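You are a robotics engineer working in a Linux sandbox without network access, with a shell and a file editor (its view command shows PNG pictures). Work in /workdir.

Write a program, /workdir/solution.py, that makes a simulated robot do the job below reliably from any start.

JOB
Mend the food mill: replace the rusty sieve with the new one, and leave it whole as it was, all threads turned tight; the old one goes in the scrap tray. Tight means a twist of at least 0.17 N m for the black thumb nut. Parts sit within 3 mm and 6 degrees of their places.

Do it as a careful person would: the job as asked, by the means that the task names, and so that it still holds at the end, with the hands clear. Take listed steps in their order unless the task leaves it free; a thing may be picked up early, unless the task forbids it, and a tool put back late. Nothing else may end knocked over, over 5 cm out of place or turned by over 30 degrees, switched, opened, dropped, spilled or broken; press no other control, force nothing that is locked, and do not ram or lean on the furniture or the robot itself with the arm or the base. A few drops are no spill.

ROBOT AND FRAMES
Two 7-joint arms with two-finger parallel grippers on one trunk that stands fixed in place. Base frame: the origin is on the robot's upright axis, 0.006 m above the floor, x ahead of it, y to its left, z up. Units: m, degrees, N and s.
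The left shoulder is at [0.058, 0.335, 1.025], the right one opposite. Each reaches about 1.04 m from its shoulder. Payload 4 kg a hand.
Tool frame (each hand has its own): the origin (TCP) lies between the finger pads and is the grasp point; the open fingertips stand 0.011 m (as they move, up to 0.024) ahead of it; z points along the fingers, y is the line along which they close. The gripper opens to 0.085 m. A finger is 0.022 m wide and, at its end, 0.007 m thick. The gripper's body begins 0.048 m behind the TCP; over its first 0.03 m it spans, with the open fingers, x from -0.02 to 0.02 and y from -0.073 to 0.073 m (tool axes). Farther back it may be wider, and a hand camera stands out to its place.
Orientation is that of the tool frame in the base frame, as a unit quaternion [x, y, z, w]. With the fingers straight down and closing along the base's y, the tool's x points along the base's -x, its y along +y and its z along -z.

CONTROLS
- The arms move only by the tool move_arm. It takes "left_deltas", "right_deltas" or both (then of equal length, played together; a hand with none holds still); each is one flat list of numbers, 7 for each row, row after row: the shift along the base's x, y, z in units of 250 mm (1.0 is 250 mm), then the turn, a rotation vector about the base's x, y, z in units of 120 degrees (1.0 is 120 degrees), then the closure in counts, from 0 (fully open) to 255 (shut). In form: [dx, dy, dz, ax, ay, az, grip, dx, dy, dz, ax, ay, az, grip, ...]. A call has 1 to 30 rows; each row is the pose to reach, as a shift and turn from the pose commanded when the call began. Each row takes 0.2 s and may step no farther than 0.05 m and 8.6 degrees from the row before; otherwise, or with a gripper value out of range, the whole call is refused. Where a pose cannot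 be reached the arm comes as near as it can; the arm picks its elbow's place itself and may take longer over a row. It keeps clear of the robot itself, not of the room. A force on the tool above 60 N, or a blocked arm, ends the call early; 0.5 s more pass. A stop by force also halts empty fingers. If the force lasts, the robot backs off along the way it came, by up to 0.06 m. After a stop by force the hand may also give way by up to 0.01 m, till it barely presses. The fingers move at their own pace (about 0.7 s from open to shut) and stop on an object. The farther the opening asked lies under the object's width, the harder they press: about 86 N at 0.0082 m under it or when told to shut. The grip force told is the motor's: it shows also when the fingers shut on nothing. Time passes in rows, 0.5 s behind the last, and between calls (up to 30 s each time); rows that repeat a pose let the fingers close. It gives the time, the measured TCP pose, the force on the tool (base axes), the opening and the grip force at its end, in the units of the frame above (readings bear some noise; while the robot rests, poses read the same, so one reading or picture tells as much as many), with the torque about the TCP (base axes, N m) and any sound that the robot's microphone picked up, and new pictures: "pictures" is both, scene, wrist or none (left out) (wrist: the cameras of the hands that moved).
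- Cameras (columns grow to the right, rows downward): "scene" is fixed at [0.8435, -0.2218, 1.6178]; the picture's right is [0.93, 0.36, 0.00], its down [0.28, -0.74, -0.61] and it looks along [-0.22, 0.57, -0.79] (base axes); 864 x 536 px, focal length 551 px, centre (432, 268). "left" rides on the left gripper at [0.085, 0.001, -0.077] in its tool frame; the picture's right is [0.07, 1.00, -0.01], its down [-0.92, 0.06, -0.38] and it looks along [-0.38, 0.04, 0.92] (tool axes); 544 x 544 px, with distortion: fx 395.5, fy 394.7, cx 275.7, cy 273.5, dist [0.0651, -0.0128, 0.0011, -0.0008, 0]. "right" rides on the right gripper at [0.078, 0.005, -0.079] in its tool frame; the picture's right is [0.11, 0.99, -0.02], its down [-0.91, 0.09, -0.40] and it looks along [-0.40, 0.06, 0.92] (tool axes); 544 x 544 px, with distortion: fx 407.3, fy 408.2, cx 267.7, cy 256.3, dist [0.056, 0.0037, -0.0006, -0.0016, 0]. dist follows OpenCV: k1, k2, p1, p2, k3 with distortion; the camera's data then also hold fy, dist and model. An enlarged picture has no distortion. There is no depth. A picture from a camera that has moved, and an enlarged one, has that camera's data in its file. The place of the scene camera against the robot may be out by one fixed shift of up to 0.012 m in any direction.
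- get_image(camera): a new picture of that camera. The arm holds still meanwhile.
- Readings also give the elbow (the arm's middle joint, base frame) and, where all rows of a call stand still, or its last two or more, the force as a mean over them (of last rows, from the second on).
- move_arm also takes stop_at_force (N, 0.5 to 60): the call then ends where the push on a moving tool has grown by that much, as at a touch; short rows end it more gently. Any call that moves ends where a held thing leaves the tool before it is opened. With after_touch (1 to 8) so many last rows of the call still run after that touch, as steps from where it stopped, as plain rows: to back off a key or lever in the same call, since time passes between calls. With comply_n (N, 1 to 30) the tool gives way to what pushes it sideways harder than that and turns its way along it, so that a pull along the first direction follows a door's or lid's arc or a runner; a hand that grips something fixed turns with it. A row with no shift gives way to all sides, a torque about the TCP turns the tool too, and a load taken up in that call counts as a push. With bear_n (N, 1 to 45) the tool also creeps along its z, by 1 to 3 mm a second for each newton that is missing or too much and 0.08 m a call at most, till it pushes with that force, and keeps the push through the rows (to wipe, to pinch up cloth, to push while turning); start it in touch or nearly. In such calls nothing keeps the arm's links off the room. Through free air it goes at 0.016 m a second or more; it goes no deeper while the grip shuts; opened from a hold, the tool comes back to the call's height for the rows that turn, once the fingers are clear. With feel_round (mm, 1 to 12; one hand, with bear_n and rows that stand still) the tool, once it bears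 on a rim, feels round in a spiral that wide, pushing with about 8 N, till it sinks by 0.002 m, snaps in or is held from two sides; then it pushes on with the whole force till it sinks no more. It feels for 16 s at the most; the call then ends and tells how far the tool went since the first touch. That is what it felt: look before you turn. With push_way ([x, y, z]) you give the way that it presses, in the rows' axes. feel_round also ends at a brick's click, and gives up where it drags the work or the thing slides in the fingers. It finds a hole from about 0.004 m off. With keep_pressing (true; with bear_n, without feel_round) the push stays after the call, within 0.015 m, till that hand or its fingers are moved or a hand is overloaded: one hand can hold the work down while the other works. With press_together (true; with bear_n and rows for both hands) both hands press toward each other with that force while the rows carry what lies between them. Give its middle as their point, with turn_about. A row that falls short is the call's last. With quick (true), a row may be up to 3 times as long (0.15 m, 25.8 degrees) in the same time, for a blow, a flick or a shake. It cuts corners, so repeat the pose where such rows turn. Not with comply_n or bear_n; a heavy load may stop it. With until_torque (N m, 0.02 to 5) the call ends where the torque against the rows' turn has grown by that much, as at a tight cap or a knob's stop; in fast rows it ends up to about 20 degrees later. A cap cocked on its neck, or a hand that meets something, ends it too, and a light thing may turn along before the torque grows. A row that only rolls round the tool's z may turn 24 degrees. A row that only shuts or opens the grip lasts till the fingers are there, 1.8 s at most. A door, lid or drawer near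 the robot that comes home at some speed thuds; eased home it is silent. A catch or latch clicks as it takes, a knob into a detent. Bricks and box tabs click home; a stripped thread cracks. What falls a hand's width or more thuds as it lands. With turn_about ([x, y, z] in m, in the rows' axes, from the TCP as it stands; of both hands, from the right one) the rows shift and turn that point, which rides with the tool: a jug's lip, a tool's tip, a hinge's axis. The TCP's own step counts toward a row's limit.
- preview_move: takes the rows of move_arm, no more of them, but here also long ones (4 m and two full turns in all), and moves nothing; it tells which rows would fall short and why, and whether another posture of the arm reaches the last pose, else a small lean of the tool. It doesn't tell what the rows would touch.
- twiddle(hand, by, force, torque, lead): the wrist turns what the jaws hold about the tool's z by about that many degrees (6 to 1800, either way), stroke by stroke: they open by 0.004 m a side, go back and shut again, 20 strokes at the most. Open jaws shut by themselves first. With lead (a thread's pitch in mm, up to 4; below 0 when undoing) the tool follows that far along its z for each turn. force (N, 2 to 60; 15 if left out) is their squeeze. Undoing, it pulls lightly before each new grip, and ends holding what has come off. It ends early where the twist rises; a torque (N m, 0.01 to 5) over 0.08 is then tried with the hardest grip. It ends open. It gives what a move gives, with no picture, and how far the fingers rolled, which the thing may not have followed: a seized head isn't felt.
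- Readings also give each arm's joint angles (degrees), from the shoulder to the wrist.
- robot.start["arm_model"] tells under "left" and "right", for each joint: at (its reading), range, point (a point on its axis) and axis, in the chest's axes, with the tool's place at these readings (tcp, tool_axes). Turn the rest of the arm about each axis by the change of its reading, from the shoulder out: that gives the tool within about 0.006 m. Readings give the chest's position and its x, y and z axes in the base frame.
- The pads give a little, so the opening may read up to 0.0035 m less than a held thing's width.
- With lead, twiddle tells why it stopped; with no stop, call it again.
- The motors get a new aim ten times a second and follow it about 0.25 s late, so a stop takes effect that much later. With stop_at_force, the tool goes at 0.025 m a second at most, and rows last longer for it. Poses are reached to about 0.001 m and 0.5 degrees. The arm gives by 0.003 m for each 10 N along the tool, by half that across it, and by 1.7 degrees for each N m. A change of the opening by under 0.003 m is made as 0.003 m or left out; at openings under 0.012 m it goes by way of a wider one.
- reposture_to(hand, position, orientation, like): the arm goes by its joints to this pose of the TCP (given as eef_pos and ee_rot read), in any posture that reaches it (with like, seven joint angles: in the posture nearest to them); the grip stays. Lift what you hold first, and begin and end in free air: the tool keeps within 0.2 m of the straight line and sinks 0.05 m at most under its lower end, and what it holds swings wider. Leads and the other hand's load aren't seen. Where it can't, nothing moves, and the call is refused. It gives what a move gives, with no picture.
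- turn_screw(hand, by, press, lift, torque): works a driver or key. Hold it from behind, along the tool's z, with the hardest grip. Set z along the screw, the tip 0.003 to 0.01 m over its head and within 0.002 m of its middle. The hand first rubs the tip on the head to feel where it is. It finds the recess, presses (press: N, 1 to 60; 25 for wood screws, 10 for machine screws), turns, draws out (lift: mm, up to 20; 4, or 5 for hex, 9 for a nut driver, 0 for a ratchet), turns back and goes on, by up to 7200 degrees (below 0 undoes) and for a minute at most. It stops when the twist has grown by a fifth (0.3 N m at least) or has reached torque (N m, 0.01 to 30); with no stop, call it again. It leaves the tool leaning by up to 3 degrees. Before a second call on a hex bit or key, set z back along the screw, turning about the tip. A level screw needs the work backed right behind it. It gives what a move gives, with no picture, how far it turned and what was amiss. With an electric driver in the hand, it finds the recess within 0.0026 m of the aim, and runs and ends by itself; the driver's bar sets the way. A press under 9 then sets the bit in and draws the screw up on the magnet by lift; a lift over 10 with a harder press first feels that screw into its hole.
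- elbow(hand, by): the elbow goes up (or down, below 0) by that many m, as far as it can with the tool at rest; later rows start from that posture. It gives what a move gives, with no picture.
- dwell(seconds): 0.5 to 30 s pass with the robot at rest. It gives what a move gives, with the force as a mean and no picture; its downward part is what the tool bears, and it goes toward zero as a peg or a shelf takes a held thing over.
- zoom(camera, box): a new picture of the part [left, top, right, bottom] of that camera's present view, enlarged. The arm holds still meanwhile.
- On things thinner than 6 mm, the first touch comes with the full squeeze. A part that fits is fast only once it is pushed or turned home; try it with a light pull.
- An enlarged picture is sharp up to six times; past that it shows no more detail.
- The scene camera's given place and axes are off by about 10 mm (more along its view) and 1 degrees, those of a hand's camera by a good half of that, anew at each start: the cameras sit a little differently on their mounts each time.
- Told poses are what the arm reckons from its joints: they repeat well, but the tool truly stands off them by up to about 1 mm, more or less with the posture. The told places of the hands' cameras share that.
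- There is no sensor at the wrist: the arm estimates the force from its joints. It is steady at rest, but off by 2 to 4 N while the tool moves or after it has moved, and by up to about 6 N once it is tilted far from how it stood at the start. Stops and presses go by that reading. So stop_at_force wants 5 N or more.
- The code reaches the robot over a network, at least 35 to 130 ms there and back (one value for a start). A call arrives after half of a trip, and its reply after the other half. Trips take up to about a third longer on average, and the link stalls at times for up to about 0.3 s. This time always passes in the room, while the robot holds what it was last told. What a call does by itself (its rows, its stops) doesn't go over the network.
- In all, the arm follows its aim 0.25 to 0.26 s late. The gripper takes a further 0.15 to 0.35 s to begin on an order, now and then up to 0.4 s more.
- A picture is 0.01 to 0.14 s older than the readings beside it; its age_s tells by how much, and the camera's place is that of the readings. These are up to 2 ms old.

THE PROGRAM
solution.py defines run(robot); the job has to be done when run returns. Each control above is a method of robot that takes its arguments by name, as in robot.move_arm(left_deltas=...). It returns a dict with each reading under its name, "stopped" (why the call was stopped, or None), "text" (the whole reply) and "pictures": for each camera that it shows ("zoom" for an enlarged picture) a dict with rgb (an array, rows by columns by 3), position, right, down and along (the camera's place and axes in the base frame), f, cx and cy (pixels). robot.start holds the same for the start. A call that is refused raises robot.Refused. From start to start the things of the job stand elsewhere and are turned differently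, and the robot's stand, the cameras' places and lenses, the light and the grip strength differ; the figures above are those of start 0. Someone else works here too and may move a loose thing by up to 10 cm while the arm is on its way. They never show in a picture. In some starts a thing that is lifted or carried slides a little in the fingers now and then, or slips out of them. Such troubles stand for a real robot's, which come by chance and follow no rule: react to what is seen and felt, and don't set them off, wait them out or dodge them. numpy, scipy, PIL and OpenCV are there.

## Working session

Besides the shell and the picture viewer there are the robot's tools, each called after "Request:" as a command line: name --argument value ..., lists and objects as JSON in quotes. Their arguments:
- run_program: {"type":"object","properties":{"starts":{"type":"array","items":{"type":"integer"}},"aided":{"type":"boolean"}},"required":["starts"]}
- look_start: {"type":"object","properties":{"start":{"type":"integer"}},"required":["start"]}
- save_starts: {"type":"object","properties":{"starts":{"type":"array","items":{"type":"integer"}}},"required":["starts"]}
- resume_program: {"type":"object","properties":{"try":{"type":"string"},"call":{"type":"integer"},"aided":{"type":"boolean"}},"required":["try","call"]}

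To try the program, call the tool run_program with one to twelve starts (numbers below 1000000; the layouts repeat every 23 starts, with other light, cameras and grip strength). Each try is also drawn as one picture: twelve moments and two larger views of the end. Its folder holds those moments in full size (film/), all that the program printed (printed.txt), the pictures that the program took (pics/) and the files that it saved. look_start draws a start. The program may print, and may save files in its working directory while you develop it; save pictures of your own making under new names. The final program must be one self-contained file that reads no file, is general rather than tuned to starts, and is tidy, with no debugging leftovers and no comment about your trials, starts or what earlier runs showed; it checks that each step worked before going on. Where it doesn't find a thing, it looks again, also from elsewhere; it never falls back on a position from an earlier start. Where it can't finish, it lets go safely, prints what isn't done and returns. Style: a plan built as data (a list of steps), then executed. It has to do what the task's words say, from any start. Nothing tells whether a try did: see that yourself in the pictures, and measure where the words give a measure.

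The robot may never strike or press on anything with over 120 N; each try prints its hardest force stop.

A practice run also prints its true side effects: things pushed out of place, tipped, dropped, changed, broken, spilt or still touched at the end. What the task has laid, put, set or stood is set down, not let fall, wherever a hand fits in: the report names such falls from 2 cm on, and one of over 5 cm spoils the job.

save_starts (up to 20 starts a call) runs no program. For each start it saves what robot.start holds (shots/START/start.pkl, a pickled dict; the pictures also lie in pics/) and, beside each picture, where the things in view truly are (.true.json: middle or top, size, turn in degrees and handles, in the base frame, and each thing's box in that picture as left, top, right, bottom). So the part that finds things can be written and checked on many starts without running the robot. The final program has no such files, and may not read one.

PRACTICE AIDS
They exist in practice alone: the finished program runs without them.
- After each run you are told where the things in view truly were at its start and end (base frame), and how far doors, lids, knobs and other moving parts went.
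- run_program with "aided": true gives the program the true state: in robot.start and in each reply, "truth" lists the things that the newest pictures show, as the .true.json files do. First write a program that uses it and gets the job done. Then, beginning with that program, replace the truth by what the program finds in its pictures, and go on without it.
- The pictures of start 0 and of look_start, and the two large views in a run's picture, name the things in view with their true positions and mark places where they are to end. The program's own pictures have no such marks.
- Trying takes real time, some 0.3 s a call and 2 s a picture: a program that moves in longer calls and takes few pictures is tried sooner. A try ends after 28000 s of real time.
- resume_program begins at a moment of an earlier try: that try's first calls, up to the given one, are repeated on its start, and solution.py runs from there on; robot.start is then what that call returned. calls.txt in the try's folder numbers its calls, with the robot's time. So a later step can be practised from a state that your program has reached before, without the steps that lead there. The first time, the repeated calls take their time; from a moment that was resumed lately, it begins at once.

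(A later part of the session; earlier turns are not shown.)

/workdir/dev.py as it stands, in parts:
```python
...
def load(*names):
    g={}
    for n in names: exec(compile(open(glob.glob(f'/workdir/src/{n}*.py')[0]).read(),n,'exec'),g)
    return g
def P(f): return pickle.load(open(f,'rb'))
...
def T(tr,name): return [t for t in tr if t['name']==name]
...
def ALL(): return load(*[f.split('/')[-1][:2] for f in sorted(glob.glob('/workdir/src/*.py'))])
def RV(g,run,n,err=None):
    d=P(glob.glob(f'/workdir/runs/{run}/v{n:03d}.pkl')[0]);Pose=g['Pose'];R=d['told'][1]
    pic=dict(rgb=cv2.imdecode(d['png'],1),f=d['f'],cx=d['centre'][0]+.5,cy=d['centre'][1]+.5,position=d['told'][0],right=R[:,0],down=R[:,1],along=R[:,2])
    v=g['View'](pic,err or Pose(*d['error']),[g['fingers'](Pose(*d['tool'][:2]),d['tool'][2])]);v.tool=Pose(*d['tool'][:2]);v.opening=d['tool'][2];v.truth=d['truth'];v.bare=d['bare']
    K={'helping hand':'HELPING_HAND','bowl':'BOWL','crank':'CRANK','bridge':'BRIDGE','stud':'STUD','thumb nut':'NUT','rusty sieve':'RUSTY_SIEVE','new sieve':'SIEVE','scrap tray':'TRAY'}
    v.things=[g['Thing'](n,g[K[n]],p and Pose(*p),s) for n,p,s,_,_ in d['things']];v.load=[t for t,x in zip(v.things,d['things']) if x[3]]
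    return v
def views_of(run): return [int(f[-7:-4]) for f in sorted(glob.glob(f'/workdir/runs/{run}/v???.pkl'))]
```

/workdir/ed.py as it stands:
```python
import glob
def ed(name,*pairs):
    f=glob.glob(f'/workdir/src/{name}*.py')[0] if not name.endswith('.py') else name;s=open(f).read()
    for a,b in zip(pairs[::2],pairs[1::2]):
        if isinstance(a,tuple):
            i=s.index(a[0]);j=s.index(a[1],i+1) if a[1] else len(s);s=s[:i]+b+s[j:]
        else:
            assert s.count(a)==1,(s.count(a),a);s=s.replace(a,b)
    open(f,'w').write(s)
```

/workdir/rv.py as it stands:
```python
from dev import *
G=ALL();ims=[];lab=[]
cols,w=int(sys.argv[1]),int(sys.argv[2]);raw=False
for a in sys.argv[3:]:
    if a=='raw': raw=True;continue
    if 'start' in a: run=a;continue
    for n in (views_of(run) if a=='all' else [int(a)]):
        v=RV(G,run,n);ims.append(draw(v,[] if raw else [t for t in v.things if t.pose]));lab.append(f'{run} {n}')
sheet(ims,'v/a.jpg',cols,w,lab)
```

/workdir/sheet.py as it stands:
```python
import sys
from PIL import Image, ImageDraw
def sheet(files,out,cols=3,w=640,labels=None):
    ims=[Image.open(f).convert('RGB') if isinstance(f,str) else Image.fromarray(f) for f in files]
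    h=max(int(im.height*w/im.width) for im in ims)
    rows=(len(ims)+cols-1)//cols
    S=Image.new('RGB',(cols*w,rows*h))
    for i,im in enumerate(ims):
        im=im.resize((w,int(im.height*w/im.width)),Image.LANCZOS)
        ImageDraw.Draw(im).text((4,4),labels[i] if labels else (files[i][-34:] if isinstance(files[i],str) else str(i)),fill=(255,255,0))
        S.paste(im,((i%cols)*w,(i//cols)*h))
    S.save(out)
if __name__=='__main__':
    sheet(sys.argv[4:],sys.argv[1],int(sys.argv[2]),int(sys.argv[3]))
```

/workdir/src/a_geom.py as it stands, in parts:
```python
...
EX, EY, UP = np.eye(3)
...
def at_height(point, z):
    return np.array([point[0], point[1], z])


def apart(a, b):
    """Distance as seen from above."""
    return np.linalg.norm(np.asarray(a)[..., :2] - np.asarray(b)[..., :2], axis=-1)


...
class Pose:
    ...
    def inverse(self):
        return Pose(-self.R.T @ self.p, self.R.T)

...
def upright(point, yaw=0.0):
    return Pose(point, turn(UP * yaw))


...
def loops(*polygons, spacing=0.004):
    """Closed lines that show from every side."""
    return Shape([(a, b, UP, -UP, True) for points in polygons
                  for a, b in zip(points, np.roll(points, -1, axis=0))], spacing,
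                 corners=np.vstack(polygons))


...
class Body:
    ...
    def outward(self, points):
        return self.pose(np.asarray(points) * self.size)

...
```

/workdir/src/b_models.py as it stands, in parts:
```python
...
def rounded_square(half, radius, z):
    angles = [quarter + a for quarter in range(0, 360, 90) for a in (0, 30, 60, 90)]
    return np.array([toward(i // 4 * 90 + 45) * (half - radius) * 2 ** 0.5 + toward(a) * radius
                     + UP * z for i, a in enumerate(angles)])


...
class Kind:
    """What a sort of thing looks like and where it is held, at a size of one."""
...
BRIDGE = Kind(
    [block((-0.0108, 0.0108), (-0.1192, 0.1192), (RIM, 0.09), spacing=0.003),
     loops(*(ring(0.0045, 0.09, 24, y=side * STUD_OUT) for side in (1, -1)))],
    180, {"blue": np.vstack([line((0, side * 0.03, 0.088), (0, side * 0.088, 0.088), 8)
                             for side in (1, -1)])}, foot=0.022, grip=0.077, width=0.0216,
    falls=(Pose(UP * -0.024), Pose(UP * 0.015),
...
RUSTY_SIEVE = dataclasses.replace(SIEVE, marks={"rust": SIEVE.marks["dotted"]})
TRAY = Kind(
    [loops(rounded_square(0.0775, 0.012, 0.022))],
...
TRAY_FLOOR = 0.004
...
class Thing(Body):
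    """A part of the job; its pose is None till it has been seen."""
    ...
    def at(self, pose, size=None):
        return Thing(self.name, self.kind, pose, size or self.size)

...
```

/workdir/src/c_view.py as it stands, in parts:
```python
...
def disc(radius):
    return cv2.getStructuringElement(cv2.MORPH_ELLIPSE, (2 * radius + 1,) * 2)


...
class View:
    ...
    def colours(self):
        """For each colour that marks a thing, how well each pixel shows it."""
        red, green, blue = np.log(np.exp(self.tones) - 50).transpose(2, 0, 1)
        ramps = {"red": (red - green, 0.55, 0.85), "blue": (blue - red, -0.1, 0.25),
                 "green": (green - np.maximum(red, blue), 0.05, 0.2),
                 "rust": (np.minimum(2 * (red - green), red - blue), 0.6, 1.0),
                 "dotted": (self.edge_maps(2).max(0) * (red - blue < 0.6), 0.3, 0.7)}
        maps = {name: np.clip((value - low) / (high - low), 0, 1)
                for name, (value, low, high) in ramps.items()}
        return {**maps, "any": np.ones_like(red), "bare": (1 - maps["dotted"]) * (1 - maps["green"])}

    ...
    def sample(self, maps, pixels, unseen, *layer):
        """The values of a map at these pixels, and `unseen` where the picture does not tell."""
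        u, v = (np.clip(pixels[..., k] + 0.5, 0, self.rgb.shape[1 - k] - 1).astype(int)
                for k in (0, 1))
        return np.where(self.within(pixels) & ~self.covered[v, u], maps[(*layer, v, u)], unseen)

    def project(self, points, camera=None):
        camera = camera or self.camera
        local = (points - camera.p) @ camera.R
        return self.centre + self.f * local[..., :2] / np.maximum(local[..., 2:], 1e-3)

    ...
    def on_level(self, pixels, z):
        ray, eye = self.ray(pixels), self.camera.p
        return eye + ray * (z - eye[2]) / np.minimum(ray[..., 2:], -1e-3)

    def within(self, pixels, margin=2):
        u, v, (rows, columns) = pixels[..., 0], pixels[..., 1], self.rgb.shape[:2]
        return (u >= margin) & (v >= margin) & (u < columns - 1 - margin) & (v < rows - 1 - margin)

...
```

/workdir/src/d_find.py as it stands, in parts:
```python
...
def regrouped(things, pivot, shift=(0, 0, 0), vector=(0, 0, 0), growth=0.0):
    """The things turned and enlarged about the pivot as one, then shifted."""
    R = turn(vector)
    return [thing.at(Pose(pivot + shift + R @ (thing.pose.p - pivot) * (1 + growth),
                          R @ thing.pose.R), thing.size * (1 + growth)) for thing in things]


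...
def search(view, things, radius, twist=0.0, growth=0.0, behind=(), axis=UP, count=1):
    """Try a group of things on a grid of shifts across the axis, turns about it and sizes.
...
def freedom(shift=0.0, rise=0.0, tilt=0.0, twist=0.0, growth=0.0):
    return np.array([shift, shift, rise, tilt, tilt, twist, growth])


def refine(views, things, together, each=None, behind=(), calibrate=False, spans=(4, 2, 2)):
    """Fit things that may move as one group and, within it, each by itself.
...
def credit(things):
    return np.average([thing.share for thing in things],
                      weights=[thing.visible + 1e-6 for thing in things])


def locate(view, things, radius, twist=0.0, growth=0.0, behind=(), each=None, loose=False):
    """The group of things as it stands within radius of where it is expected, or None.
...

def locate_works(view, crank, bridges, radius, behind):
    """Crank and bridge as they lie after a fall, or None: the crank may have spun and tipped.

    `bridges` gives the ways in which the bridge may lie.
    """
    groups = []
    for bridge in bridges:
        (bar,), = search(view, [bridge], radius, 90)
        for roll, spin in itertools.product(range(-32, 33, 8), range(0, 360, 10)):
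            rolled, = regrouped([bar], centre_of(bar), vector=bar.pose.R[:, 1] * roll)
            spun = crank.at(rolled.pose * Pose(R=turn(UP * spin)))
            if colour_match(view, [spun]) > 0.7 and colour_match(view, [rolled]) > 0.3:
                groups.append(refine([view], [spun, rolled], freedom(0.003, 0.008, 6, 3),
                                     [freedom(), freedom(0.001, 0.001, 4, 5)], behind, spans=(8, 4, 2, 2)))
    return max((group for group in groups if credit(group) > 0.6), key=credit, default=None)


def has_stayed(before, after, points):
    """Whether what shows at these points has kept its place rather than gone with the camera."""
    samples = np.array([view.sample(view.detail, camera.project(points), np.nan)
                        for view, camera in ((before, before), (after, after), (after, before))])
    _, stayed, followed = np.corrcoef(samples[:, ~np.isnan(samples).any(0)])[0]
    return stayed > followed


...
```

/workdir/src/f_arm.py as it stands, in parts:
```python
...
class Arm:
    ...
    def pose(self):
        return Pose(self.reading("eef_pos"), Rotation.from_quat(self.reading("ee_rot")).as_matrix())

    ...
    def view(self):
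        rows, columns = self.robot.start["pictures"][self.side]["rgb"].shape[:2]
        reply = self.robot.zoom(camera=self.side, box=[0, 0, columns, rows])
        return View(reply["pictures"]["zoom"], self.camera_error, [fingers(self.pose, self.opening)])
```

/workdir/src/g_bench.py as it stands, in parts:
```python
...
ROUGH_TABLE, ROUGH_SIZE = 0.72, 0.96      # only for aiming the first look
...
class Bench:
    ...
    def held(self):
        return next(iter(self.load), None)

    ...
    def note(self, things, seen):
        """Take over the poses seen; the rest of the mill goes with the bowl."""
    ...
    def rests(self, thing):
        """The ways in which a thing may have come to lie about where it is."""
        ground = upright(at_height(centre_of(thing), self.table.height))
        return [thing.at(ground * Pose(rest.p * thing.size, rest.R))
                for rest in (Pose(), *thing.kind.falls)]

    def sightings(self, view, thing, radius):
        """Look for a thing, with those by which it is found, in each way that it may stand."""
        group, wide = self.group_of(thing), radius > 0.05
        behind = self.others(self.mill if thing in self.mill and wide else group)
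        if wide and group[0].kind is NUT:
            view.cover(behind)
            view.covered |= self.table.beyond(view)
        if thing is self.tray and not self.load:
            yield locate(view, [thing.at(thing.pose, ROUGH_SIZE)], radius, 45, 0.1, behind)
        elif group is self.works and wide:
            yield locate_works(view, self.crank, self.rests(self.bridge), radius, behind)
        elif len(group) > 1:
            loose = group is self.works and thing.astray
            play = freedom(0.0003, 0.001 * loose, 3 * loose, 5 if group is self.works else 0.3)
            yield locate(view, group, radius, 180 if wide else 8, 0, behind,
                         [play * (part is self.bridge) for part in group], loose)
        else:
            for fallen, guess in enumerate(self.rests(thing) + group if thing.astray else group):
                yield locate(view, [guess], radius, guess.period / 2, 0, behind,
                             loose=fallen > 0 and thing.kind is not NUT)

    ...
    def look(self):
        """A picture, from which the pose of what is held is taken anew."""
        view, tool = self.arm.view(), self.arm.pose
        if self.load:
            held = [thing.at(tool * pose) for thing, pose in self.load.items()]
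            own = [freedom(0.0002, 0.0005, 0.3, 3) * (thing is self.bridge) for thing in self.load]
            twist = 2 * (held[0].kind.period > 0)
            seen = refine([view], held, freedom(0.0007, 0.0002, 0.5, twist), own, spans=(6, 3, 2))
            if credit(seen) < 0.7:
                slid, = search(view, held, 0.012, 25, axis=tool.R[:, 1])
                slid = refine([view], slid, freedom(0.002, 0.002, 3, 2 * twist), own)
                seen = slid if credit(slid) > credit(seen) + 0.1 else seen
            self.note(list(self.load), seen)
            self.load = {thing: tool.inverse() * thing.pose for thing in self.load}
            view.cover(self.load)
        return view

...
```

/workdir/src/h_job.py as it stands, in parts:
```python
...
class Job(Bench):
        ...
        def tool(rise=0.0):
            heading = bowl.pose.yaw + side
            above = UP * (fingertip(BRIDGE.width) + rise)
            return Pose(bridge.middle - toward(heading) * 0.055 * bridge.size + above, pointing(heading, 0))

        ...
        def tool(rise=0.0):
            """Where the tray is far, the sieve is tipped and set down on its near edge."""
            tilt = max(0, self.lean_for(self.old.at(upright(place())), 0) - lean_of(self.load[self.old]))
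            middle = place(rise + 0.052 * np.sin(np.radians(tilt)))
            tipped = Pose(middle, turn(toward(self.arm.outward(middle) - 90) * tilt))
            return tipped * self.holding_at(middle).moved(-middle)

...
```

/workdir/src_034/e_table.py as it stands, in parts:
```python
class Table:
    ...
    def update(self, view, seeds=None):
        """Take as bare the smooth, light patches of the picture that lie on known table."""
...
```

```bash
cd /workdir && for r in 122 134 136; do echo $r; sed -n '/STEP 8/,/STEP 9/p' runs/035_start$r/log.txt | grep -E "NOT SIGHTED|TROUBLE|seen (scrap|rusty)|feel" | sed 's/ j\[.*//; s/ size / s/; s/ share / sh/' | cut -c1-130 | head -n 22; done; python3 rv.py 4 320 035_start122 165 168 189 035_start134 159 162 035_start136 199 213 035_start126 169
```

```text
122
165 385   NOT SIGHTED scrap tray
168 389   NOT SIGHTED scrap tray
170 393   NOT SIGHTED scrap tray
172 399   seen scrap tray (808.6 253.5 721.4) yaw -43.6 tilt 0.0 s0.741 sh0.77
175 406   seen scrap tray (813.3 223.2 722.0) yaw -43.9 tilt 0.0 s0.936 sh0.68
178 412   seen rusty sieve (576.4 624.5 735.5) yaw 39.5 tilt 0.0 s0.942 sh0.85 err(-0.6 -1.5 -0.2) true yaw 47.0 tilt 0
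180 417     feel 9 l p(571.8 621.7 767.2) e(0.1 -0.1 -0.2) r0.4 F[0, 1, 0] Tz-0.06 w22.1 g0
183 424   seen rusty sieve (783.9 227.1 785.5) yaw 1.7 tilt 0.3 s0.942 sh0.70 err(-1.0 -0.9 -0.2) true yaw 9.0 tilt 0
183 424   seen scrap tray (820.7 217.7 722.0) yaw -43.6 tilt 0.0 s0.936 sh0.88
185 429     feel 3 l p(815.1 218.8 756.7) e(-0.1 0.2 -0.7) r0.5 F[1, 0, -2] Tz0.05 w10.8 g41
189 433   NOT SIGHTED rusty sieve
192 437   seen rusty sieve (820.5 218.2 716.6) yaw 0.0 tilt 0.0 s0.942 sh0.77 err(-0.5 -0.8 -4.1) true yaw 8.0 tilt 0
195 442   seen rusty sieve (820.7 218.0 720.6) yaw 0.0 tilt 0.4 s0.942 sh0.71 err(-0.4 -0.9 -0.1) true yaw 8.0 tilt 0
196 442   seen scrap tray (820.0 218.5 722.9) yaw -43.8 tilt 0.0 s0.919 sh0.98
134
159 373   NOT SIGHTED scrap tray
162 377   NOT SIGHTED scrap tray
164 381   NOT SIGHTED scrap tray
166 387   NOT SIGHTED scrap tray
168 393   NOT SIGHTED scrap tray
170 399   NOT SIGHTED scrap tray
172 405   seen scrap tray (840.6 171.0 722.9) yaw -33.3 tilt 0.0 s1.016 sh0.96
175 411   seen scrap tray (839.7 173.0 722.0) yaw -33.4 tilt 0.0 s1.004 sh0.98
178 417   seen rusty sieve (594.7 644.2 743.2) yaw 61.4 tilt 0.0 s0.954 sh0.75 err(-0.3 0.2 -0.3) true yaw 46.0 tilt 0
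180 422     feel 9 l p(590.1 641.8 774.8) e(0.1 0.3 -0.4) r0.4 F[-2, 0, 0] Tz-0.01 w22.9 g0
184 431   seen rusty sieve (810.4 179.2 785.5) yaw 19.6 tilt 0.1 s0.954 sh0.60 err(-0.6 -0.8 -0.0) true yaw 5.0 tilt 0
184 431   seen scrap tray (840.2 172.1 722.0) yaw -33.0 tilt 0.0 s1.004 sh0.77
186 436     feel 3 l p(835.7 172.6 759.5) e(0.5 -0.6 2.3) r0.4 F[-2, -1, 2] Tz-0.06 w11.1 g64
190 441   seen rusty sieve (840.6 172.2 726.0) yaw 0.0 tilt 0.0 s0.954 sh0.60 err(-0.4 0.2 -2.6) true yaw 5.0 tilt 0
191 441   seen scrap tray (839.7 173.0 720.9) yaw -33.5 tilt 0.0 s1.006 sh0.95
136
185 451   seen scrap tray (849.7 100.0 727.6) yaw 27.7 tilt 0.0 s0.812 sh0.76
188 457   seen rusty sieve (604.3 445.7 737.7) yaw 122.7 tilt 0.0 s0.938 sh0.83 err(-0.7 -0.3 -0.0) true yaw 36.0 tilt 0
190 462     feel 9 l p(599.0 445.0 769.4) e(0.0 0.4 -0.2) r0.3 F[-1, 0, 0] Tz0.10 w22.4 g0
193 469   seen rusty sieve (820.5 108.2 791.0) yaw 94.3 tilt 0.3 s0.938 sh0.68 err(-0.5 0.3 0.3) true yaw 3.0 tilt 1
193 469   seen scrap tray (855.8 90.5 727.6) yaw 27.6 tilt 0.0 s0.812 sh0.75
195 474     feel 3 l p(850.5 92.0 762.6) e(-0.5 0.0 -0.4) r0.4 F[0, 2, -2] Tz-0.20 w10.6 g69
199 478   NOT SIGHTED rusty sieve
202 482   seen rusty sieve (856.0 89.9 719.0) yaw 0.0 tilt 0.0 s0.938 sh0.68 err(-0.0 -0.1 -3.8) true yaw 1.0 tilt 0
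205 487   seen rusty sieve (856.2 89.7 727.3) yaw -0.0 tilt 9.0 s0.938 sh0.59 err(0.3 -2.1 4.4) true yaw 1.0 tilt 0
206 487   seen scrap tray (849.3 91.5 729.2) yaw 27.7 tilt 0.0 s0.887 sh0.95
206 487 TROUBLE the rusty sieve does not lie in the scrap tray
210 492   seen scrap tray (849.4 91.9 730.9) yaw 27.7 tilt 0.0 s0.882 sh0.92
213 496   NOT SIGHTED rusty sieve
216 502   seen rusty sieve (855.8 90.1 719.0) yaw 0.0 tilt 0.0 s0.938 sh0.74 err(-0.2 0.1 -3.8) true yaw 1.0 tilt 0
219 508   seen rusty sieve (857.8 89.4 733.4) yaw -0.0 tilt 1.8 s0.938 sh0.53 err(2.1 -0.6 10.6) true yaw 1.0 tilt 0
221 513     feel 9 l p(852.5 91.1 765.3) e(0.0 0.1 -0.0) r0.3 F[0, 0, -1] Tz-0.07 w22.8 g0
224 516   seen rusty sieve (825.2 99.1 783.9) yaw 2.5 tilt 29.8 s0.938 sh0.47 err(12.6 -3.4 -2.4) true yaw 1.0 tilt 2
224 516   seen scrap tray (849.0 87.9 730.9) yaw 27.7 tilt 0.0 s0.882 sh0.64
226 521     feel 3 l p(824.3 94.7 778.1) e(5.4 -1.8 11.4) r0.9 F[2, 1, 9] Tz-0.27 w10.6 g70
230 526   NOT SIGHTED rusty sieve
233 530   seen rusty sieve (844.0 88.6 719.0) yaw 0.0 tilt 0.0 s0.938 sh0.68 err(-0.0 -0.4 -3.8) true yaw 0.0 tilt 0
236 534   seen rusty sieve (844.4 89.5 723.3) yaw -0.0 tilt 0.6 s0.938 sh0.65 err(0.5 0.6 0.6) true yaw 0.0 tilt 0
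```

View /workdir/v/a.jpg

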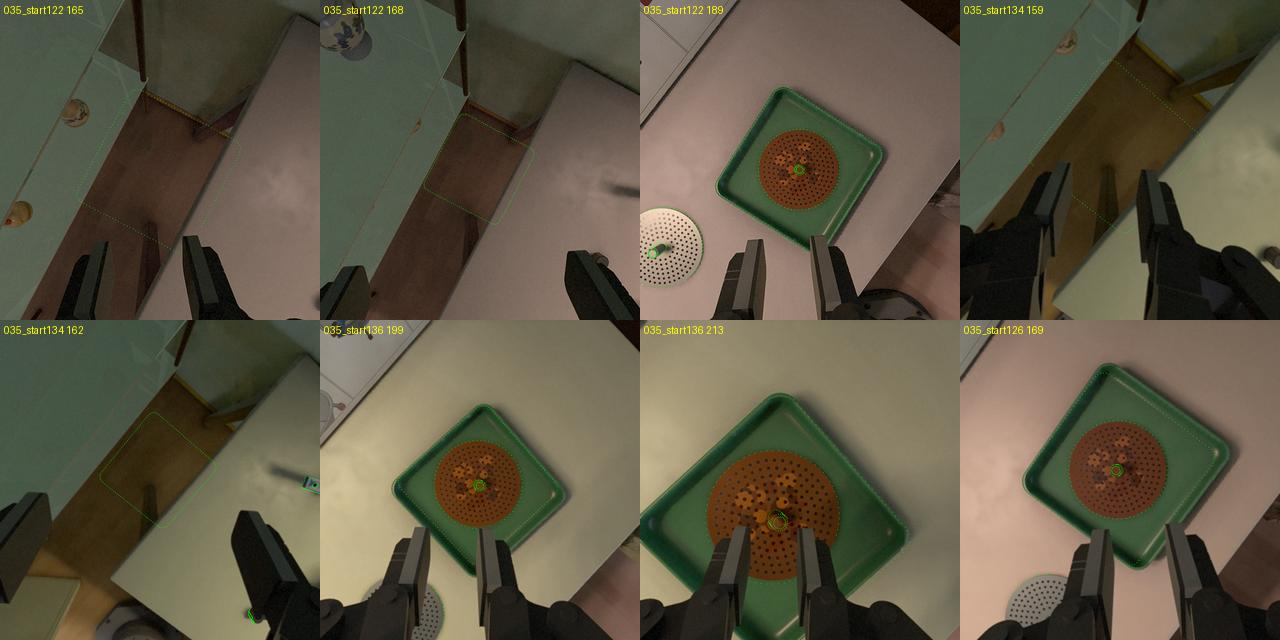

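```bash
cd /workdir && cat > t25.py <<'E'
from dev import *
G=ALL();globals().update(G)
rows=[]
for d in sorted(glob.glob('runs/02[27]_*')+glob.glob('runs/03[245]_*')):
    r=d[5:];o=[]
    for n in views_of(r):
        tr=[x for x in P(f'runs/{r}/v{n:03d}.pkl')['truth'] or [] if x['name']=='scrap']
        if not tr: continue
        t=tr[0];v=RV(G,r,n);pose=upright(t['top'],t['yaw']);h=t['size'][0]/2
        L=np.log(np.exp(v.tones)-50);L=L-np.median(L[~v.covered],axis=0);g=L[...,1]-L[...,0]
        pin=v.project(pose(rounded_square(h-0.004,0.02,0.016)));pout=v.project(pose(rounded_square(h+0.01,0.02,0.016)))
        if v.within(pout).mean()<0.9: continue
        a=v.sample(g,pin,np.nan);b=v.sample(g,pout,np.nan);c=v.sample(v.colours['green'],pin,np.nan);e=v.sample(v.colours['green'],pout,np.nan)
        o.append([np.nanpercentile(a,20),np.nanpercentile(b,80),np.nanpercentile(c,20),np.nanpercentile(e,80)])
    o=np.array(o)
    print(r[:3],r[9:],len(o),len(o) and '%.3f %.2f %.2f | %.1f %.1f;'%(2*h,o[:,0].min(),o[:,1].max(),o[:,2].min(),o[:,3].max()),end=' ')
E
python3 t25.py
```

```text
022 1 7 0.134 0.22 0.02 | 0.4 0.0; 022 18 2 0.140 -0.54 0.01 | 0.0 0.0; 022 2 2 0.147 0.38 0.02 | 1.0 0.0; 022 3 0 0 022 4 2 0.140 0.49 -0.01 | 1.0 0.0; 022 5 2 0.135 0.40 0.02 | 0.6 0.0; 027 1 0 0 027 17 5 0.149 0.64 0.01 | 1.0 0.0; 027 22 1 0.154 0.49 0.00 | 0.7 0.0; 027 5 1 0.135 0.44 0.01 | 0.6 0.0; 032 0 4 0.147 0.47 0.02 | 0.9 0.0; 032 1 3 0.134 0.46 0.04 | 1.0 0.0; 032 17 3 0.149 0.69 0.02 | 1.0 0.0; 032 18 4 0.140 -0.51 0.01 | 0.0 0.0; 032 3 0 0 032 6 3 0.143 0.42 0.01 | 1.0 0.0; 034 102 10 0.141 0.46 0.05 | 1.0 0.0; 034 104 5 0.137 0.43 0.02 | 0.6 0.0; 034 107 1 0.146 0.56 0.02 | 1.0 0.0; 034 108 5 0.139 0.46 0.01 | 0.7 0.0; 034 109 4 0.149 0.50 0.00 | 1.0 0.0; 034 3 0 0 035 117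 3 0.147 0.47 -0.00 | 1.0 0.0; 035 119 3 0.140 0.39 0.01 | 1.0 0.0; 035 122 6 0.145 0.44 0.03 | 1.0 0.0; 035 123 3 0.147 0.50 0.03 | 0.9 0.0; 035 124 5 0.133 0.42 -0.00 | 1.0 0.0; 035 126 5 0.150 0.53 0.03 | 1.0 0.0; 035 128 4 0.150 0.29 0.01 | 1.0 0.0; 035 129 3 0.156 0.55 -0.01 | 1.0 0.0; 035 130 5 0.146 0.38 0.06 | 1.0 0.0; 035 134 3 0.154 0.42 0.01 | 0.9 0.0; 035 135 3 0.141 0.44 0.06 | 1.0 0.0; 035 136 11 0.136 0.41 0.02 | 1.0 0.0; 
```

```bash
cd /workdir && python3 - <<'E'
from ed import ed
ed('c_','''        red, green, blue = np.log(np.exp(self.tones) - 50).transpose(2, 0, 1)
''','''        red, green, blue = np.log(np.exp(self.tones) - 50).transpose(2, 0, 1)
        greener = np.minimum(green - red - np.median(green - red), green - blue + 0.1)
''','''"green": (green - np.maximum(red, blue), 0.05, 0.2),''','''"green": (greener, 0.1, 0.26),''')
ed('d_','''def has_stayed''','''def locate_tray(view, tray, radius):
    """The green square within radius of where the tray is expected, or None."""
    green = cv2.morphologyEx((view.colours["green"] > 0.5).astype(np.uint8), cv2.MORPH_OPEN, disc(1))
    squares = []
    for patch in cv2.findContours(green & ~view.covered, cv2.RETR_EXTERNAL, cv2.CHAIN_APPROX_SIMPLE)[0]:
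        rim = view.on_level(patch[:, 0], tray.pose.p[2] + TRAY_RIM)[:, :2].astype(np.float32)
        middle, sides, yaw = cv2.minAreaRect(rim)
        if max(0.11, 0.9 * max(sides)) < min(sides) < 0.19 and apart(middle, tray.pose.p) < radius:
            seen = tray.at(upright(at_height(middle, tray.pose.p[2]), yaw), min(sides) / TRAY_WIDTH)
            if cv2.contourArea(rim) > 0.8 * np.prod(sides):
                squares += refine([view], [seen], freedom(0.001, twist=1, growth=0.01), spans=(2, 2))
    return max(([seen] for seen in squares if seen.share > 0.6), key=credit, default=None)


def has_stayed''')
ed('b_',('TRAY = Kind(','HELPING_HAND'),'''TRAY_WIDTH, TRAY_RIM, TRAY_FLOOR = 0.155, 0.022, 0.004
TRAY = Kind([loops(rounded_square(TRAY_WIDTH / 2, 0.012, TRAY_RIM))], 90, {})
''')
ed('g_','''            yield locate(view, [thing.at(thing.pose, ROUGH_SIZE)], radius, 45, 0.1, behind)
''','''            yield locate_tray(view, self.rests(thing)[0], radius + 0.1)
''')
E
cat > t25.py <<'E'
from dev import *
G=ALL();globals().update(G)
E=[];miss=[];false=[];N=0
for d in sorted(glob.glob('runs/02[27]_*')+glob.glob('runs/03[245]_*')):
    r=d[5:];ns=views_of(r);t=None
    for n in ns:
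        t=t or [x for x in P(f'runs/{r}/v{n:03d}.pkl')['truth'] or [] if x['name']=='scrap']
    if not t: continue
    t=t[0]
    for n in ns:
        D=P(f'runs/{r}/v{n:03d}.pkl')
        if n<12 or D['told'][0][2]<0.96: continue
        t=([x for x in D['truth'] or [] if x['name']=='scrap'] or [t])[0]
        v=RV(G,r,n);z=v.things[0].pose.p[2];N+=1
        s=locate_tray(v,Thing('t',TRAY,upright((0,0,z))),9)
        whole=v.sample(np.ones((544,544)),v.project(upright(t['top'],t['yaw'])(rounded_square(t['size'][0]/2,0.012,0.018))),0).mean()
        if s:
            e=apart(s[0].pose.p,t['top'])
            if e>0.004: false.append((r,n,round(e*1000),whole))
            else: E.append([e*1000,(s[0].size*TRAY_WIDTH-t['size'][0])*1000,s[0].share])
        elif whole>0.7: miss.append((r,n,whole))
E=np.array(E);print(N,len(E),E.min(0).round(2),E.mean(0).round(2),E.max(0).round(2));print('false',false);print('miss',miss)
E
python3 t25.py | sed 's/np.float64//g'; python3 rv.py 3 420 035_start136 224 043_start128 251 032_start18 177
```

```text
Traceback (most recent call last):
  File "/workdir/t25.py", line 14, in <module>
    v=RV(G,r,n);z=v.things[0].pose.p[2];N+=1
                  ^^^^^^^^^^^^^^^^^^
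AttributeError: 'NoneType' object has no attribute 'p'
```

View /workdir/v/a.jpg

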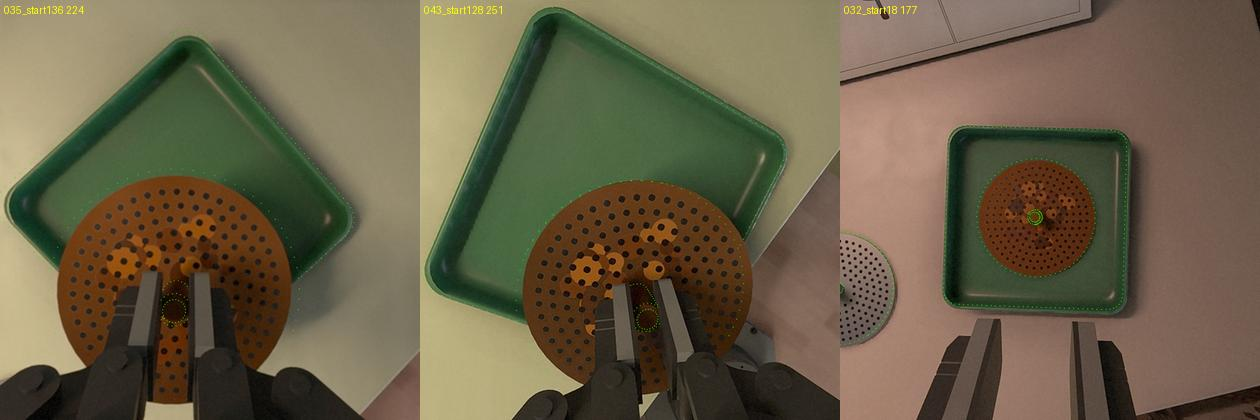

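```bash
cd /workdir && sed -i "s/if n<12 or/if n<12 or not D['things'][0][1] or/" t25.py && python3 t25.py | sed 's/np.float64//g'; cat > t26.py <<'E'
# held-thing fits on recorded views
from dev import *
G=ALL();globals().update(G)
_N={'thumb nut':('black thumb nut',(0,0,0.01)),'rusty sieve':('rusty sieve',(0,0,0.012)),'new sieve':('new sieve',(0,0,0.012)),'crank':('mill crank',(0.03,0,0.1128))}
N=0
for d in sorted(glob.glob('runs/027_*')+glob.glob('runs/03[245]_*')+glob.glob('runs/043*')):
    r=d[5:]
    for n in views_of(r):
        D=P(f'runs/{r}/v{n:03d}.pkl')
        if not any(x[3] for x in D['things']) or r=='034_start107': continue
        v=RV(G,r,n);held=v.load;N+=1
        own=[freedom(0.0002, 0.0005, 0.3, 3)*(t.name=='bridge') for t in held];twist=2*(held[0].kind.period>0)
        seen=refine([v],held,freedom(0.0007, 0.0002, 0.5, twist),own,spans=(6,3,2))
        if credit(seen)<0.7:
            c=[seen]+[refine([v],s,freedom(0.002,0.003,3,2*twist),own,spans=sp) for s,sp in((held,(16,8,4,2)),(search(v,held,0.012,25,axis=v.tool.R[:,1])[0],(4,2,2)))]
            name,off=_N[held[0].name];tr=min(T(v.truth,name),key=lambda x:apart(x['centre'],v.tool.p))
            print(r,n,name[:5],tr['tilt'],' | '.join('%.2f t%.0f e%.1f'%(credit(x),x[0].pose.tilt,1000*np.linalg.norm(x[0].outward(off)-tr['centre'])) for x in c))
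print(N)
E
python3 t26.py
```

```text
653 84 [0.23 4.08 0.64] [1.47 6.8  0.83] [ 3.04 10.03  0.97]
false [('022_start2', 13, 5, (1.0)), ('035_start129', 28, 4, (0.75))]
miss [('032_start6', 181, (1.0)), ('032_start6', 182, (1.0)), ('034_start102', 190, (0.75)), ('034_start102', 191, (0.75)), ('034_start108', 200, (1.0)), ('034_start108', 201, (1.0)), ('034_start109', 29, (0.75)), ('035_start117', 164, (1.0)), ('035_start117', 165, (1.0)), ('035_start119', 175, (1.0)), ('035_start119', 176, (1.0)), ('035_start123', 179, (1.0)), ('035_start123', 180, (1.0)), ('035_start124', 201, (1.0)), ('035_start124', 202, (1.0)), ('035_start126', 169, (1.0)), ('035_start126', 175, (1.0)), ('035_start126', 176, (1.0)), ('035_start129', 199, (0.75)), ('035_start129', 200, (0.75)), ('035_start136', 199, (0.875)), ('035_start136', 205, (0.875)), ('035_start136', 206, (0.875)), ('035_start136', 230, (0.875)), ('035_start136', 236, (0.875)), ('035_start136', 237, (0.875))]
027_start17 87 black 0 0.68 t0 e0.9 | 0.68 t0 e0.6 | 0.66 t0 e0.6
027_start17 139 black 1 0.51 t0 e0.9 | 0.61 t1 e0.8 | 0.33 t5 e6.0
027_start17 168 rusty 0 0.54 t0 e0.7 | 0.72 t0 e1.1 | 0.30 t32 e14.3
027_start17 179 new s 1 0.20 t0 e6.7 | 0.73 t1 e0.9 | 0.46 t10 e5.2
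027_start17 212 black 1 0.69 t0 e0.9 | 0.71 t0 e0.6 | 0.70 t0 e0.6
027_start22 79 black 0 0.57 t0 e3.6 | 0.73 t0 e2.0 | 0.73 t0 e2.0
027_start22 131 black 0 0.30 t0 e1.6 | 0.68 t0 e0.9 | 0.30 t2 e1.5
027_start22 133 black 0 0.67 t0 e1.5 | 0.68 t0 e1.6 | 0.65 t1 e2.3
027_start22 162 rusty 0 0.34 t0 e1.5 | 0.70 t0 e1.5 | 0.42 t19 e8.7
027_start22 173 new s 0 0.42 t0 e1.3 | 0.76 t1 e1.7 | 0.47 t17 e8.6
027_start5 79 black 0 0.69 t0 e1.1 | 0.70 t0 e0.6 | 0.34 t8 e12.9
027_start5 81 black 0 0.66 t0 e1.5 | 0.75 t0 e1.0 | 0.74 t0 e1.0
027_start5 131 black 0 0.65 t0 e0.6 | 0.66 t1 e0.9 | 0.66 t1 e0.9
027_start5 148 mill  1 0.66 t0 e1.3 | 0.65 t1 e1.8 | 0.66 t1 e1.9
027_start5 162 rusty 0 0.68 t0 e0.9 | 0.72 t0 e1.0 | 0.41 t16 e8.4
027_start5 173 new s 0 0.69 t0 e0.9 | 0.70 t1 e1.1 | 0.67 t1 e1.0
027_start5 258 black 0 0.65 t0 e0.7 | 0.66 t1 e0.9 | 0.66 t1 e0.9
032_start0 79 black 0 0.59 t0 e2.1 | 0.75 t0 e0.5 | 0.74 t0 e0.5
032_start0 134 black 1 0.64 t0 e1.2 | 0.65 t1 e1.1 | 0.65 t1 e1.1
032_start0 169 rusty 0 0.67 t0 e1.4 | 0.68 t0 e1.4 | 0.44 t13 e6.1
032_start0 218 black 0 0.70 t0 e1.2 | 0.70 t1 e1.2 | 0.70 t1 e1.2
032_start1 80 black 0 0.28 t0 e4.3 | 0.75 t0 e2.2 | 0.76 t0 e2.2
032_start1 134 black 0 0.54 t0 e4.0 | 0.71 t0 e1.6 | 0.71 t0 e1.4
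032_start1 169 rusty 0 0.33 t0 e1.0 | 0.73 t0 e2.8 | 0.37 t22 e6.4
032_start1 183 new s 0 0.46 t0 e1.3 | 0.77 t0 e2.1 | 0.45 t19 e9.7
032_start17 85 black 0 0.70 t0 e1.4 | 0.76 t0 e1.1 | 0.76 t0 e1.1
032_start17 87 black 0 0.65 t0 e0.8 | 0.67 t0 e0.5 | 0.67 t0 e0.5
032_start17 139 black 0 0.70 t0 e1.2 | 0.70 t0 e0.6 | 0.71 t0 e0.6
032_start17 142 black 0 0.64 t0 e0.5 | 0.66 t0 e0.7 | 0.40 t3 e6.0
032_start17 175 rusty 1 0.68 t0 e0.3 | 0.67 t1 e0.5 | 0.48 t13 e6.4
032_start17 189 new s 0 0.54 t0 e0.6 | 0.64 t1 e0.6 | 0.42 t9 e8.2
032_start17 224 black 0 0.69 t0 e1.2 | 0.72 t0 e1.0 | 0.72 t0 e1.0
032_start18 81 black 1 0.28 t0 e1.9 | 0.80 t1 e1.6 | 0.81 t1 e1.6
032_start18 84 black 0 0.68 t0 e1.9 | 0.67 t0 e1.9 | 0.68 t0 e1.9
032_start18 136 black 0 0.38 t0 e2.0 | 0.69 t0 e1.8 | 0.70 t0 e1.8
032_start18 138 black 0 0.68 t0 e2.3 | 0.68 t0 e1.9 | 0.68 t0 e2.0
032_start18 171 rusty 0 0.58 t0 e1.5 | 0.73 t0 e1.9 | 0.39 t29 e11.4
032_start18 185 new s 0 0.48 t1 e0.5 | 0.70 t1 e1.3 | 0.75 t1 e1.2
032_start3 80 black 0 0.68 t0 e1.2 | 0.70 t0 e1.1 | 0.69 t0 e1.1
032_start3 134 black 2 0.47 t0 e1.0 | 0.56 t2 e0.5 | 0.56 t2 e0.5
032_start6 140 black 0 0.25 t0 e3.0 | 0.72 t0 e0.7 | 0.70 t0 e0.6
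032_start6 175 rusty 2 0.68 t1 e0.4 | 0.79 t1 e0.3 | 0.42 t26 e14.1
034_start102 89 black 1 0.66 t0 e0.7 | 0.65 t1 e0.6 | 0.64 t0 e0.8
034_start102 151 black 1 0.34 t0 e3.7 | 0.72 t1 e1.1 | 0.73 t2 e0.9
034_start102 184 rusty 0 0.67 t0 e0.3 | 0.67 t0 e0.4 | 0.40 t17 e5.8
034_start102 212 mill  0 0.59 t1 e2.1 | 0.78 t1 e0.2 | 0.78 t1 e0.2
034_start102 282 black 0 0.70 t0 e0.9 | 0.70 t0 e0.8 | 0.59 t2 e2.7
034_start104 162 black 0 0.51 t0 e1.5 | 0.60 t0 e1.0 | 0.60 t0 e0.9
034_start104 195 rusty 0 0.59 t0 e1.3 | 0.57 t0 e1.3 | 0.43 t23 e7.9
034_start104 250 black 0 0.64 t0 e0.4 | 0.63 t0 e0.5 | 0.63 t0 e0.5
034_start104 301 black 10 0.70 t10 e0.6 | 0.71 t10 e1.0 | 0.40 t18 e12.3
034_start104 316 black 0 0.68 t0 e0.5 | 0.68 t0 e0.5 | 0.68 t0 e0.5
034_start108 161 black 0 0.69 t0 e1.3 | 0.74 t0 e0.8 | 0.74 t0 e0.9
034_start108 194 rusty 7 0.69 t7 e0.6 | 0.72 t7 e0.5 | 0.44 t16 e12.2
034_start109 99 black 0 0.64 t0 e2.0 | 0.67 t0 e1.9 | 0.67 t0 e1.9
034_start109 172 black 0 0.59 t0 e1.4 | 0.59 t0 e1.5 | 0.40 t5 e7.9
034_start109 189 mill  0 0.68 t0 e1.4 | 0.75 t0 e1.9 | 0.34 t6 e4.4
034_start109 205 rusty 0 0.48 t0 e1.0 | 0.69 t0 e1.1 | 0.23 t32 e18.3
034_start109 219 new s 0 0.47 t0 e1.8 | 0.74 t1 e1.1 | 0.70 t1 e1.4
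034_start109 233 mill  1 0.66 t0 e1.7 | 0.82 t1 e1.8 | 0.45 t2 e7.0
034_start3 104 black 2 0.30 t0 e7.2 | 0.28 t1 e5.6 | 0.76 t2 e0.9
034_start3 119 black 0 0.70 t0 e0.7 | 0.72 t0 e1.1 | 0.71 t0 e1.3
034_start3 124 black 1 0.70 t0 e0.8 | 0.70 t1 e0.8 | 0.70 t1 e0.9
034_start3 134 black 0 0.69 t0 e0.6 | 0.67 t0 e1.0 | 0.67 t0 e1.1
034_start3 154 black 0 0.66 t0 e1.0 | 0.67 t0 e0.9 | 0.68 t0 e0.9
034_start3 159 black 0 0.70 t0 e1.3 | 0.71 t0 e1.3 | 0.71 t0 e1.3
034_start3 167 black 4 0.70 t5 e0.9 | 0.73 t4 e0.8 | 0.73 t4 e0.8
035_start117 259 black 0 0.66 t0 e1.9 | 0.67 t0 e2.2 | 0.67 t0 e2.2
035_start119 87 black 0 0.67 t0 e1.1 | 0.65 t0 e0.7 | 0.66 t0 e0.7
035_start119 169 rusty 9 0.66 t9 e0.9 | 0.69 t9 e0.9 | 0.46 t11 e10.5
035_start122 183 rusty 0 0.70 t0 e1.4 | 0.68 t0 e1.4 | 0.48 t10 e4.5
035_start123 91 black 0 0.59 t0 e1.0 | 0.67 t0 e1.0 | 0.68 t0 e1.0
035_start123 140 black 0 0.65 t0 e1.4 | 0.71 t0 e0.9 | 0.71 t0 e0.9
035_start123 173 rusty 11 0.65 t11 e1.1 | 0.70 t11 e1.4 | 0.51 t15 e13.8
035_start123 223 black 0 0.66 t0 e0.8 | 0.66 t0 e0.8 | 0.65 t1 e0.8
035_start123 283 black 0 0.69 t0 e0.4 | 0.69 t0 e0.6 | 0.69 t0 e0.7
035_start124 97 black 0 0.60 t0 e0.5 | 0.64 t0 e1.0 | 0.49 t3 e5.1
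035_start124 162 black 0 0.68 t0 e1.0 | 0.68 t0 e0.8 | 0.68 t0 e0.9
035_start124 195 rusty 0 0.61 t0 e1.0 | 0.63 t0 e0.8 | 0.43 t28 e12.9
035_start124 244 black 0 0.67 t0 e0.7 | 0.64 t0 e0.8 | 0.66 t0 e1.1
035_start124 295 black 0 0.68 t0 e0.7 | 0.67 t0 e0.6 | 0.67 t0 e0.6
035_start126 81 black 1 0.25 t0 e2.1 | 0.68 t1 e0.9 | 0.68 t1 e1.0
035_start126 130 black 0 0.61 t0 e0.9 | 0.64 t0 e0.9 | 0.49 t10 e0.7
035_start126 163 rusty 0 0.48 t0 e1.0 | 0.68 t0 e0.3 | 0.46 t31 e14.9
035_start126 183 new s 0 0.54 t0 e0.8 | 0.73 t0 e0.9 | 0.44 t16 e8.7
035_start126 219 black 0 0.66 t0 e0.3 | 0.66 t0 e0.8 | 0.66 t0 e0.9
035_start129 160 black 1 0.61 t0 e1.6 | 0.76 t1 e0.6 | 0.77 t1 e0.7
035_start129 193 rusty 0 0.70 t0 e0.9 | 0.72 t0 e0.9 | 0.65 t2 e1.3
035_start130 134 black 0 0.39 t0 e1.1 | 0.72 t0 e0.9 | 0.35 t9 e4.1
035_start134 85 black 0 0.60 t0 e0.9 | 0.60 t0 e1.1 | 0.59 t0 e1.4
035_start134 134 black 0 0.65 t0 e1.0 | 0.67 t0 e1.0 | 0.67 t0 e1.0
035_start134 184 rusty 0 0.60 t0 e1.0 | 0.65 t0 e1.1 | 0.46 t16 e8.1
035_start134 198 new s 0 0.52 t0 e0.6 | 0.71 t0 e0.3 | 0.71 t1 e0.4
035_start134 233 black 0 0.69 t0 e0.3 | 0.68 t0 e0.5 | 0.69 t0 e0.7
035_start134 289 black 0 0.68 t0 e0.8 | 0.69 t1 e0.5 | 0.69 t1 e0.5
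035_start135 99 black 1 0.59 t0 e1.9 | 0.62 t1 e1.3 | 0.63 t1 e1.3
035_start135 172 black 0 0.62 t0 e2.5 | 0.72 t0 e0.9 | 0.74 t0 e0.7
035_start135 205 rusty 0 0.60 t0 e1.8 | 0.63 t0 e1.5 | 0.24 t28 e12.2
035_start135 219 new s 0 0.47 t0 e2.1 | 0.76 t0 e0.8 | 0.37 t7 e8.1
035_start135 233 mill  1 0.60 t0 e2.7 | 0.81 t0 e0.8 | 0.81 t0 e0.8
035_start135 254 black 0 0.66 t0 e1.0 | 0.64 t0 e1.1 | 0.64 t0 e1.2
035_start136 160 black 0 0.65 t0 e0.9 | 0.63 t0 e0.5 | 0.56 t1 e2.4
035_start136 193 rusty 1 0.68 t0 e0.6 | 0.71 t1 e0.9 | 0.36 t22 e9.3
035_start136 224 rusty 2 0.23 t0 e11.0 | 0.33 t3 e7.7 | 0.49 t30 e13.3
035_start136 244 new s 0 0.67 t0 e0.2 | 0.70 t0 e0.6 | 0.74 t0 e0.7
035_start136 292 black 0 0.70 t0 e1.1 | 0.69 t0 e1.0 | 0.69 t0 e1.1
035_start136 347 black 0 0.69 t0 e0.5 | 0.70 t1 e0.4 | 0.69 t1 e0.4
043_start128 158 mill  24 0.10 t0 e58.0 | 0.16 t1 e57.8 | 0.16 t28 e71.4
043_start128 196 rusty 12 0.21 t0 e12.3 | 0.16 t1 e12.4 | 0.26 t17 e16.5
043_start128 235 rusty 8 0.22 t8 e5.4 | 0.29 t9 e4.5 | 0.69 t0 e6.4
043_start128 251 rusty 6 0.31 t0 e0.7 | 0.82 t6 e0.9 | 0.26 t21 e14.1
043_start128 266 new s 7 0.00 t0 e137.2 | 0.00 t0 e137.2 | 0.00 t19 e153.8
043_start128 281 new s 171 0.00 t0 e168.7 | 0.00 t0 e168.7 | 0.00 t12 e171.8
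224
```

```bash
cd /workdir && python3 - <<'E'
from ed import ed
ed('d_','cv2.contourArea(rim) >','cv2.contourArea(cv2.convexHull(rim)) >',
'''def locate_works''','''def locate_held(view, things, tool):
    """The group of things in the fingers, where it may have slid or turned between the pads."""
    def guesses():
        yield things
        yield from search(view, things, 0.012, 25, axis=tool.R[:, 1])
        for angle, x, z in itertools.product((0, 14, -14), (0, 0.006, -0.006), (0.006, -0.006, 0)):
            yield regrouped(things, tool(UP * 0.016), tool.R @ (x, 0, z), tool.R[:, 1] * angle)

    twist = 2 * (things[0].kind.period > 0)
    play = [freedom(0.0002, 0.0005, 0.3, 3) * (thing.kind is BRIDGE) for thing in things]
    best = refine([view], things, freedom(0.0007, 0.0002, 0.5, twist), play, spans=(6, 3, 2))
    for count, guess in enumerate(guesses()):
        if credit(best) > (0.62 if count else 0.7):
            break
        slid = refine([view], guess, freedom(0.002, 0.003, 3, 2 * twist), play, spans=(16, 8, 4, 2))
        if credit(slid) > max(0.52, credit(best) + 0.05):
            best = slid
    return best


def locate_works''')
ed('g_',('            held = [thing.at(tool * pose)','            self.load = {thing: tool.inverse()'),'''            held = [thing.at(tool * pose) for thing, pose in self.load.items()]
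            self.note(list(self.load), locate_held(view, held, tool))
''')
ed('t26.py',('        own=[','print(N)'),'''        if r.startswith('043') or N%2: continue
        name,off=_N[held[0].name];tr=min(T(v.truth,name),key=lambda x:apart(x['centre'],v.tool.p))
        u=rng.uniform(-1,1,3)*(0.005,0.007,18)
        x=locate_held(v,regrouped(held,v.tool(UP*0.016),v.tool.R@(u[0],0,u[1]),v.tool.R[:,1]*u[2]),v.tool)
        R.setdefault(name,[]).append([1000*np.linalg.norm(x[0].outward(off)-tr['centre']),abs(x[0].pose.tilt-tr['tilt']),credit(x)])
for k,e in R.items():
    e=np.array(e);bad=(e[:,0]>3)|(e[:,1]>4);print(k,len(e),np.median(e,0).round(1),'bad',e[bad].round(1).tolist())
''','N=0\n','N=0;R={};rng=np.random.default_rng(0)\n')
E
(python3 t25.py | sed 's/np.float64//g' ) & time python3 t26.py; wait
```

```text
black thumb nut 62 [0.9 0.3 0.7] bad [[0.7, 6.3, 0.6]]
rusty sieve 6 [0.8 0.4 0.7] bad []
mill crank 22 [1.1 0.6 0.8] bad [[3.0, 0.6, 0.8]]
new sieve 18 [1.1 0.5 0.7] bad [[1.6, 7.2, 0.6]]
224
653 111 [0.03 1.14 0.62] [1.37 6.47 0.84] [ 3.16 10.03  0.99]
false [('022_start2', 13, 5, (1.0)), ('027_start17', 303, 5, (0.5)), ('027_start17', 324, 5, (0.5)), ('027_start17', 345, 6, (0.5)), ('035_start129', 28, 4, (0.75))]
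miss [('032_start6', 181, (1.0)), ('032_start6', 182, (1.0)), ('034_start108', 200, (1.0)), ('034_start108', 201, (1.0)), ('035_start126', 169, (1.0)), ('035_start126', 175, (1.0)), ('035_start126', 176, (1.0))]
real	1m38.811s
user	1m37.220s
sys	0m0.682s
```

```bash
cd /workdir && python3 - <<'E'
from dev import *
G=ALL();globals().update(G);ims=[];lab=[]
for r,n in (('032_start6',181),('034_start108',200),('035_start126',169)):
    v=RV(G,r,n);im=v.rgb.copy();m=(v.colours['green']>0.5)&~v.covered;im[m]=(0,255,0);im[v.covered]//=2;ims.append(im);lab.append(r)
sheet(ims,'v/a.jpg',3,300,lab)
E
```

```text
(no output)
```

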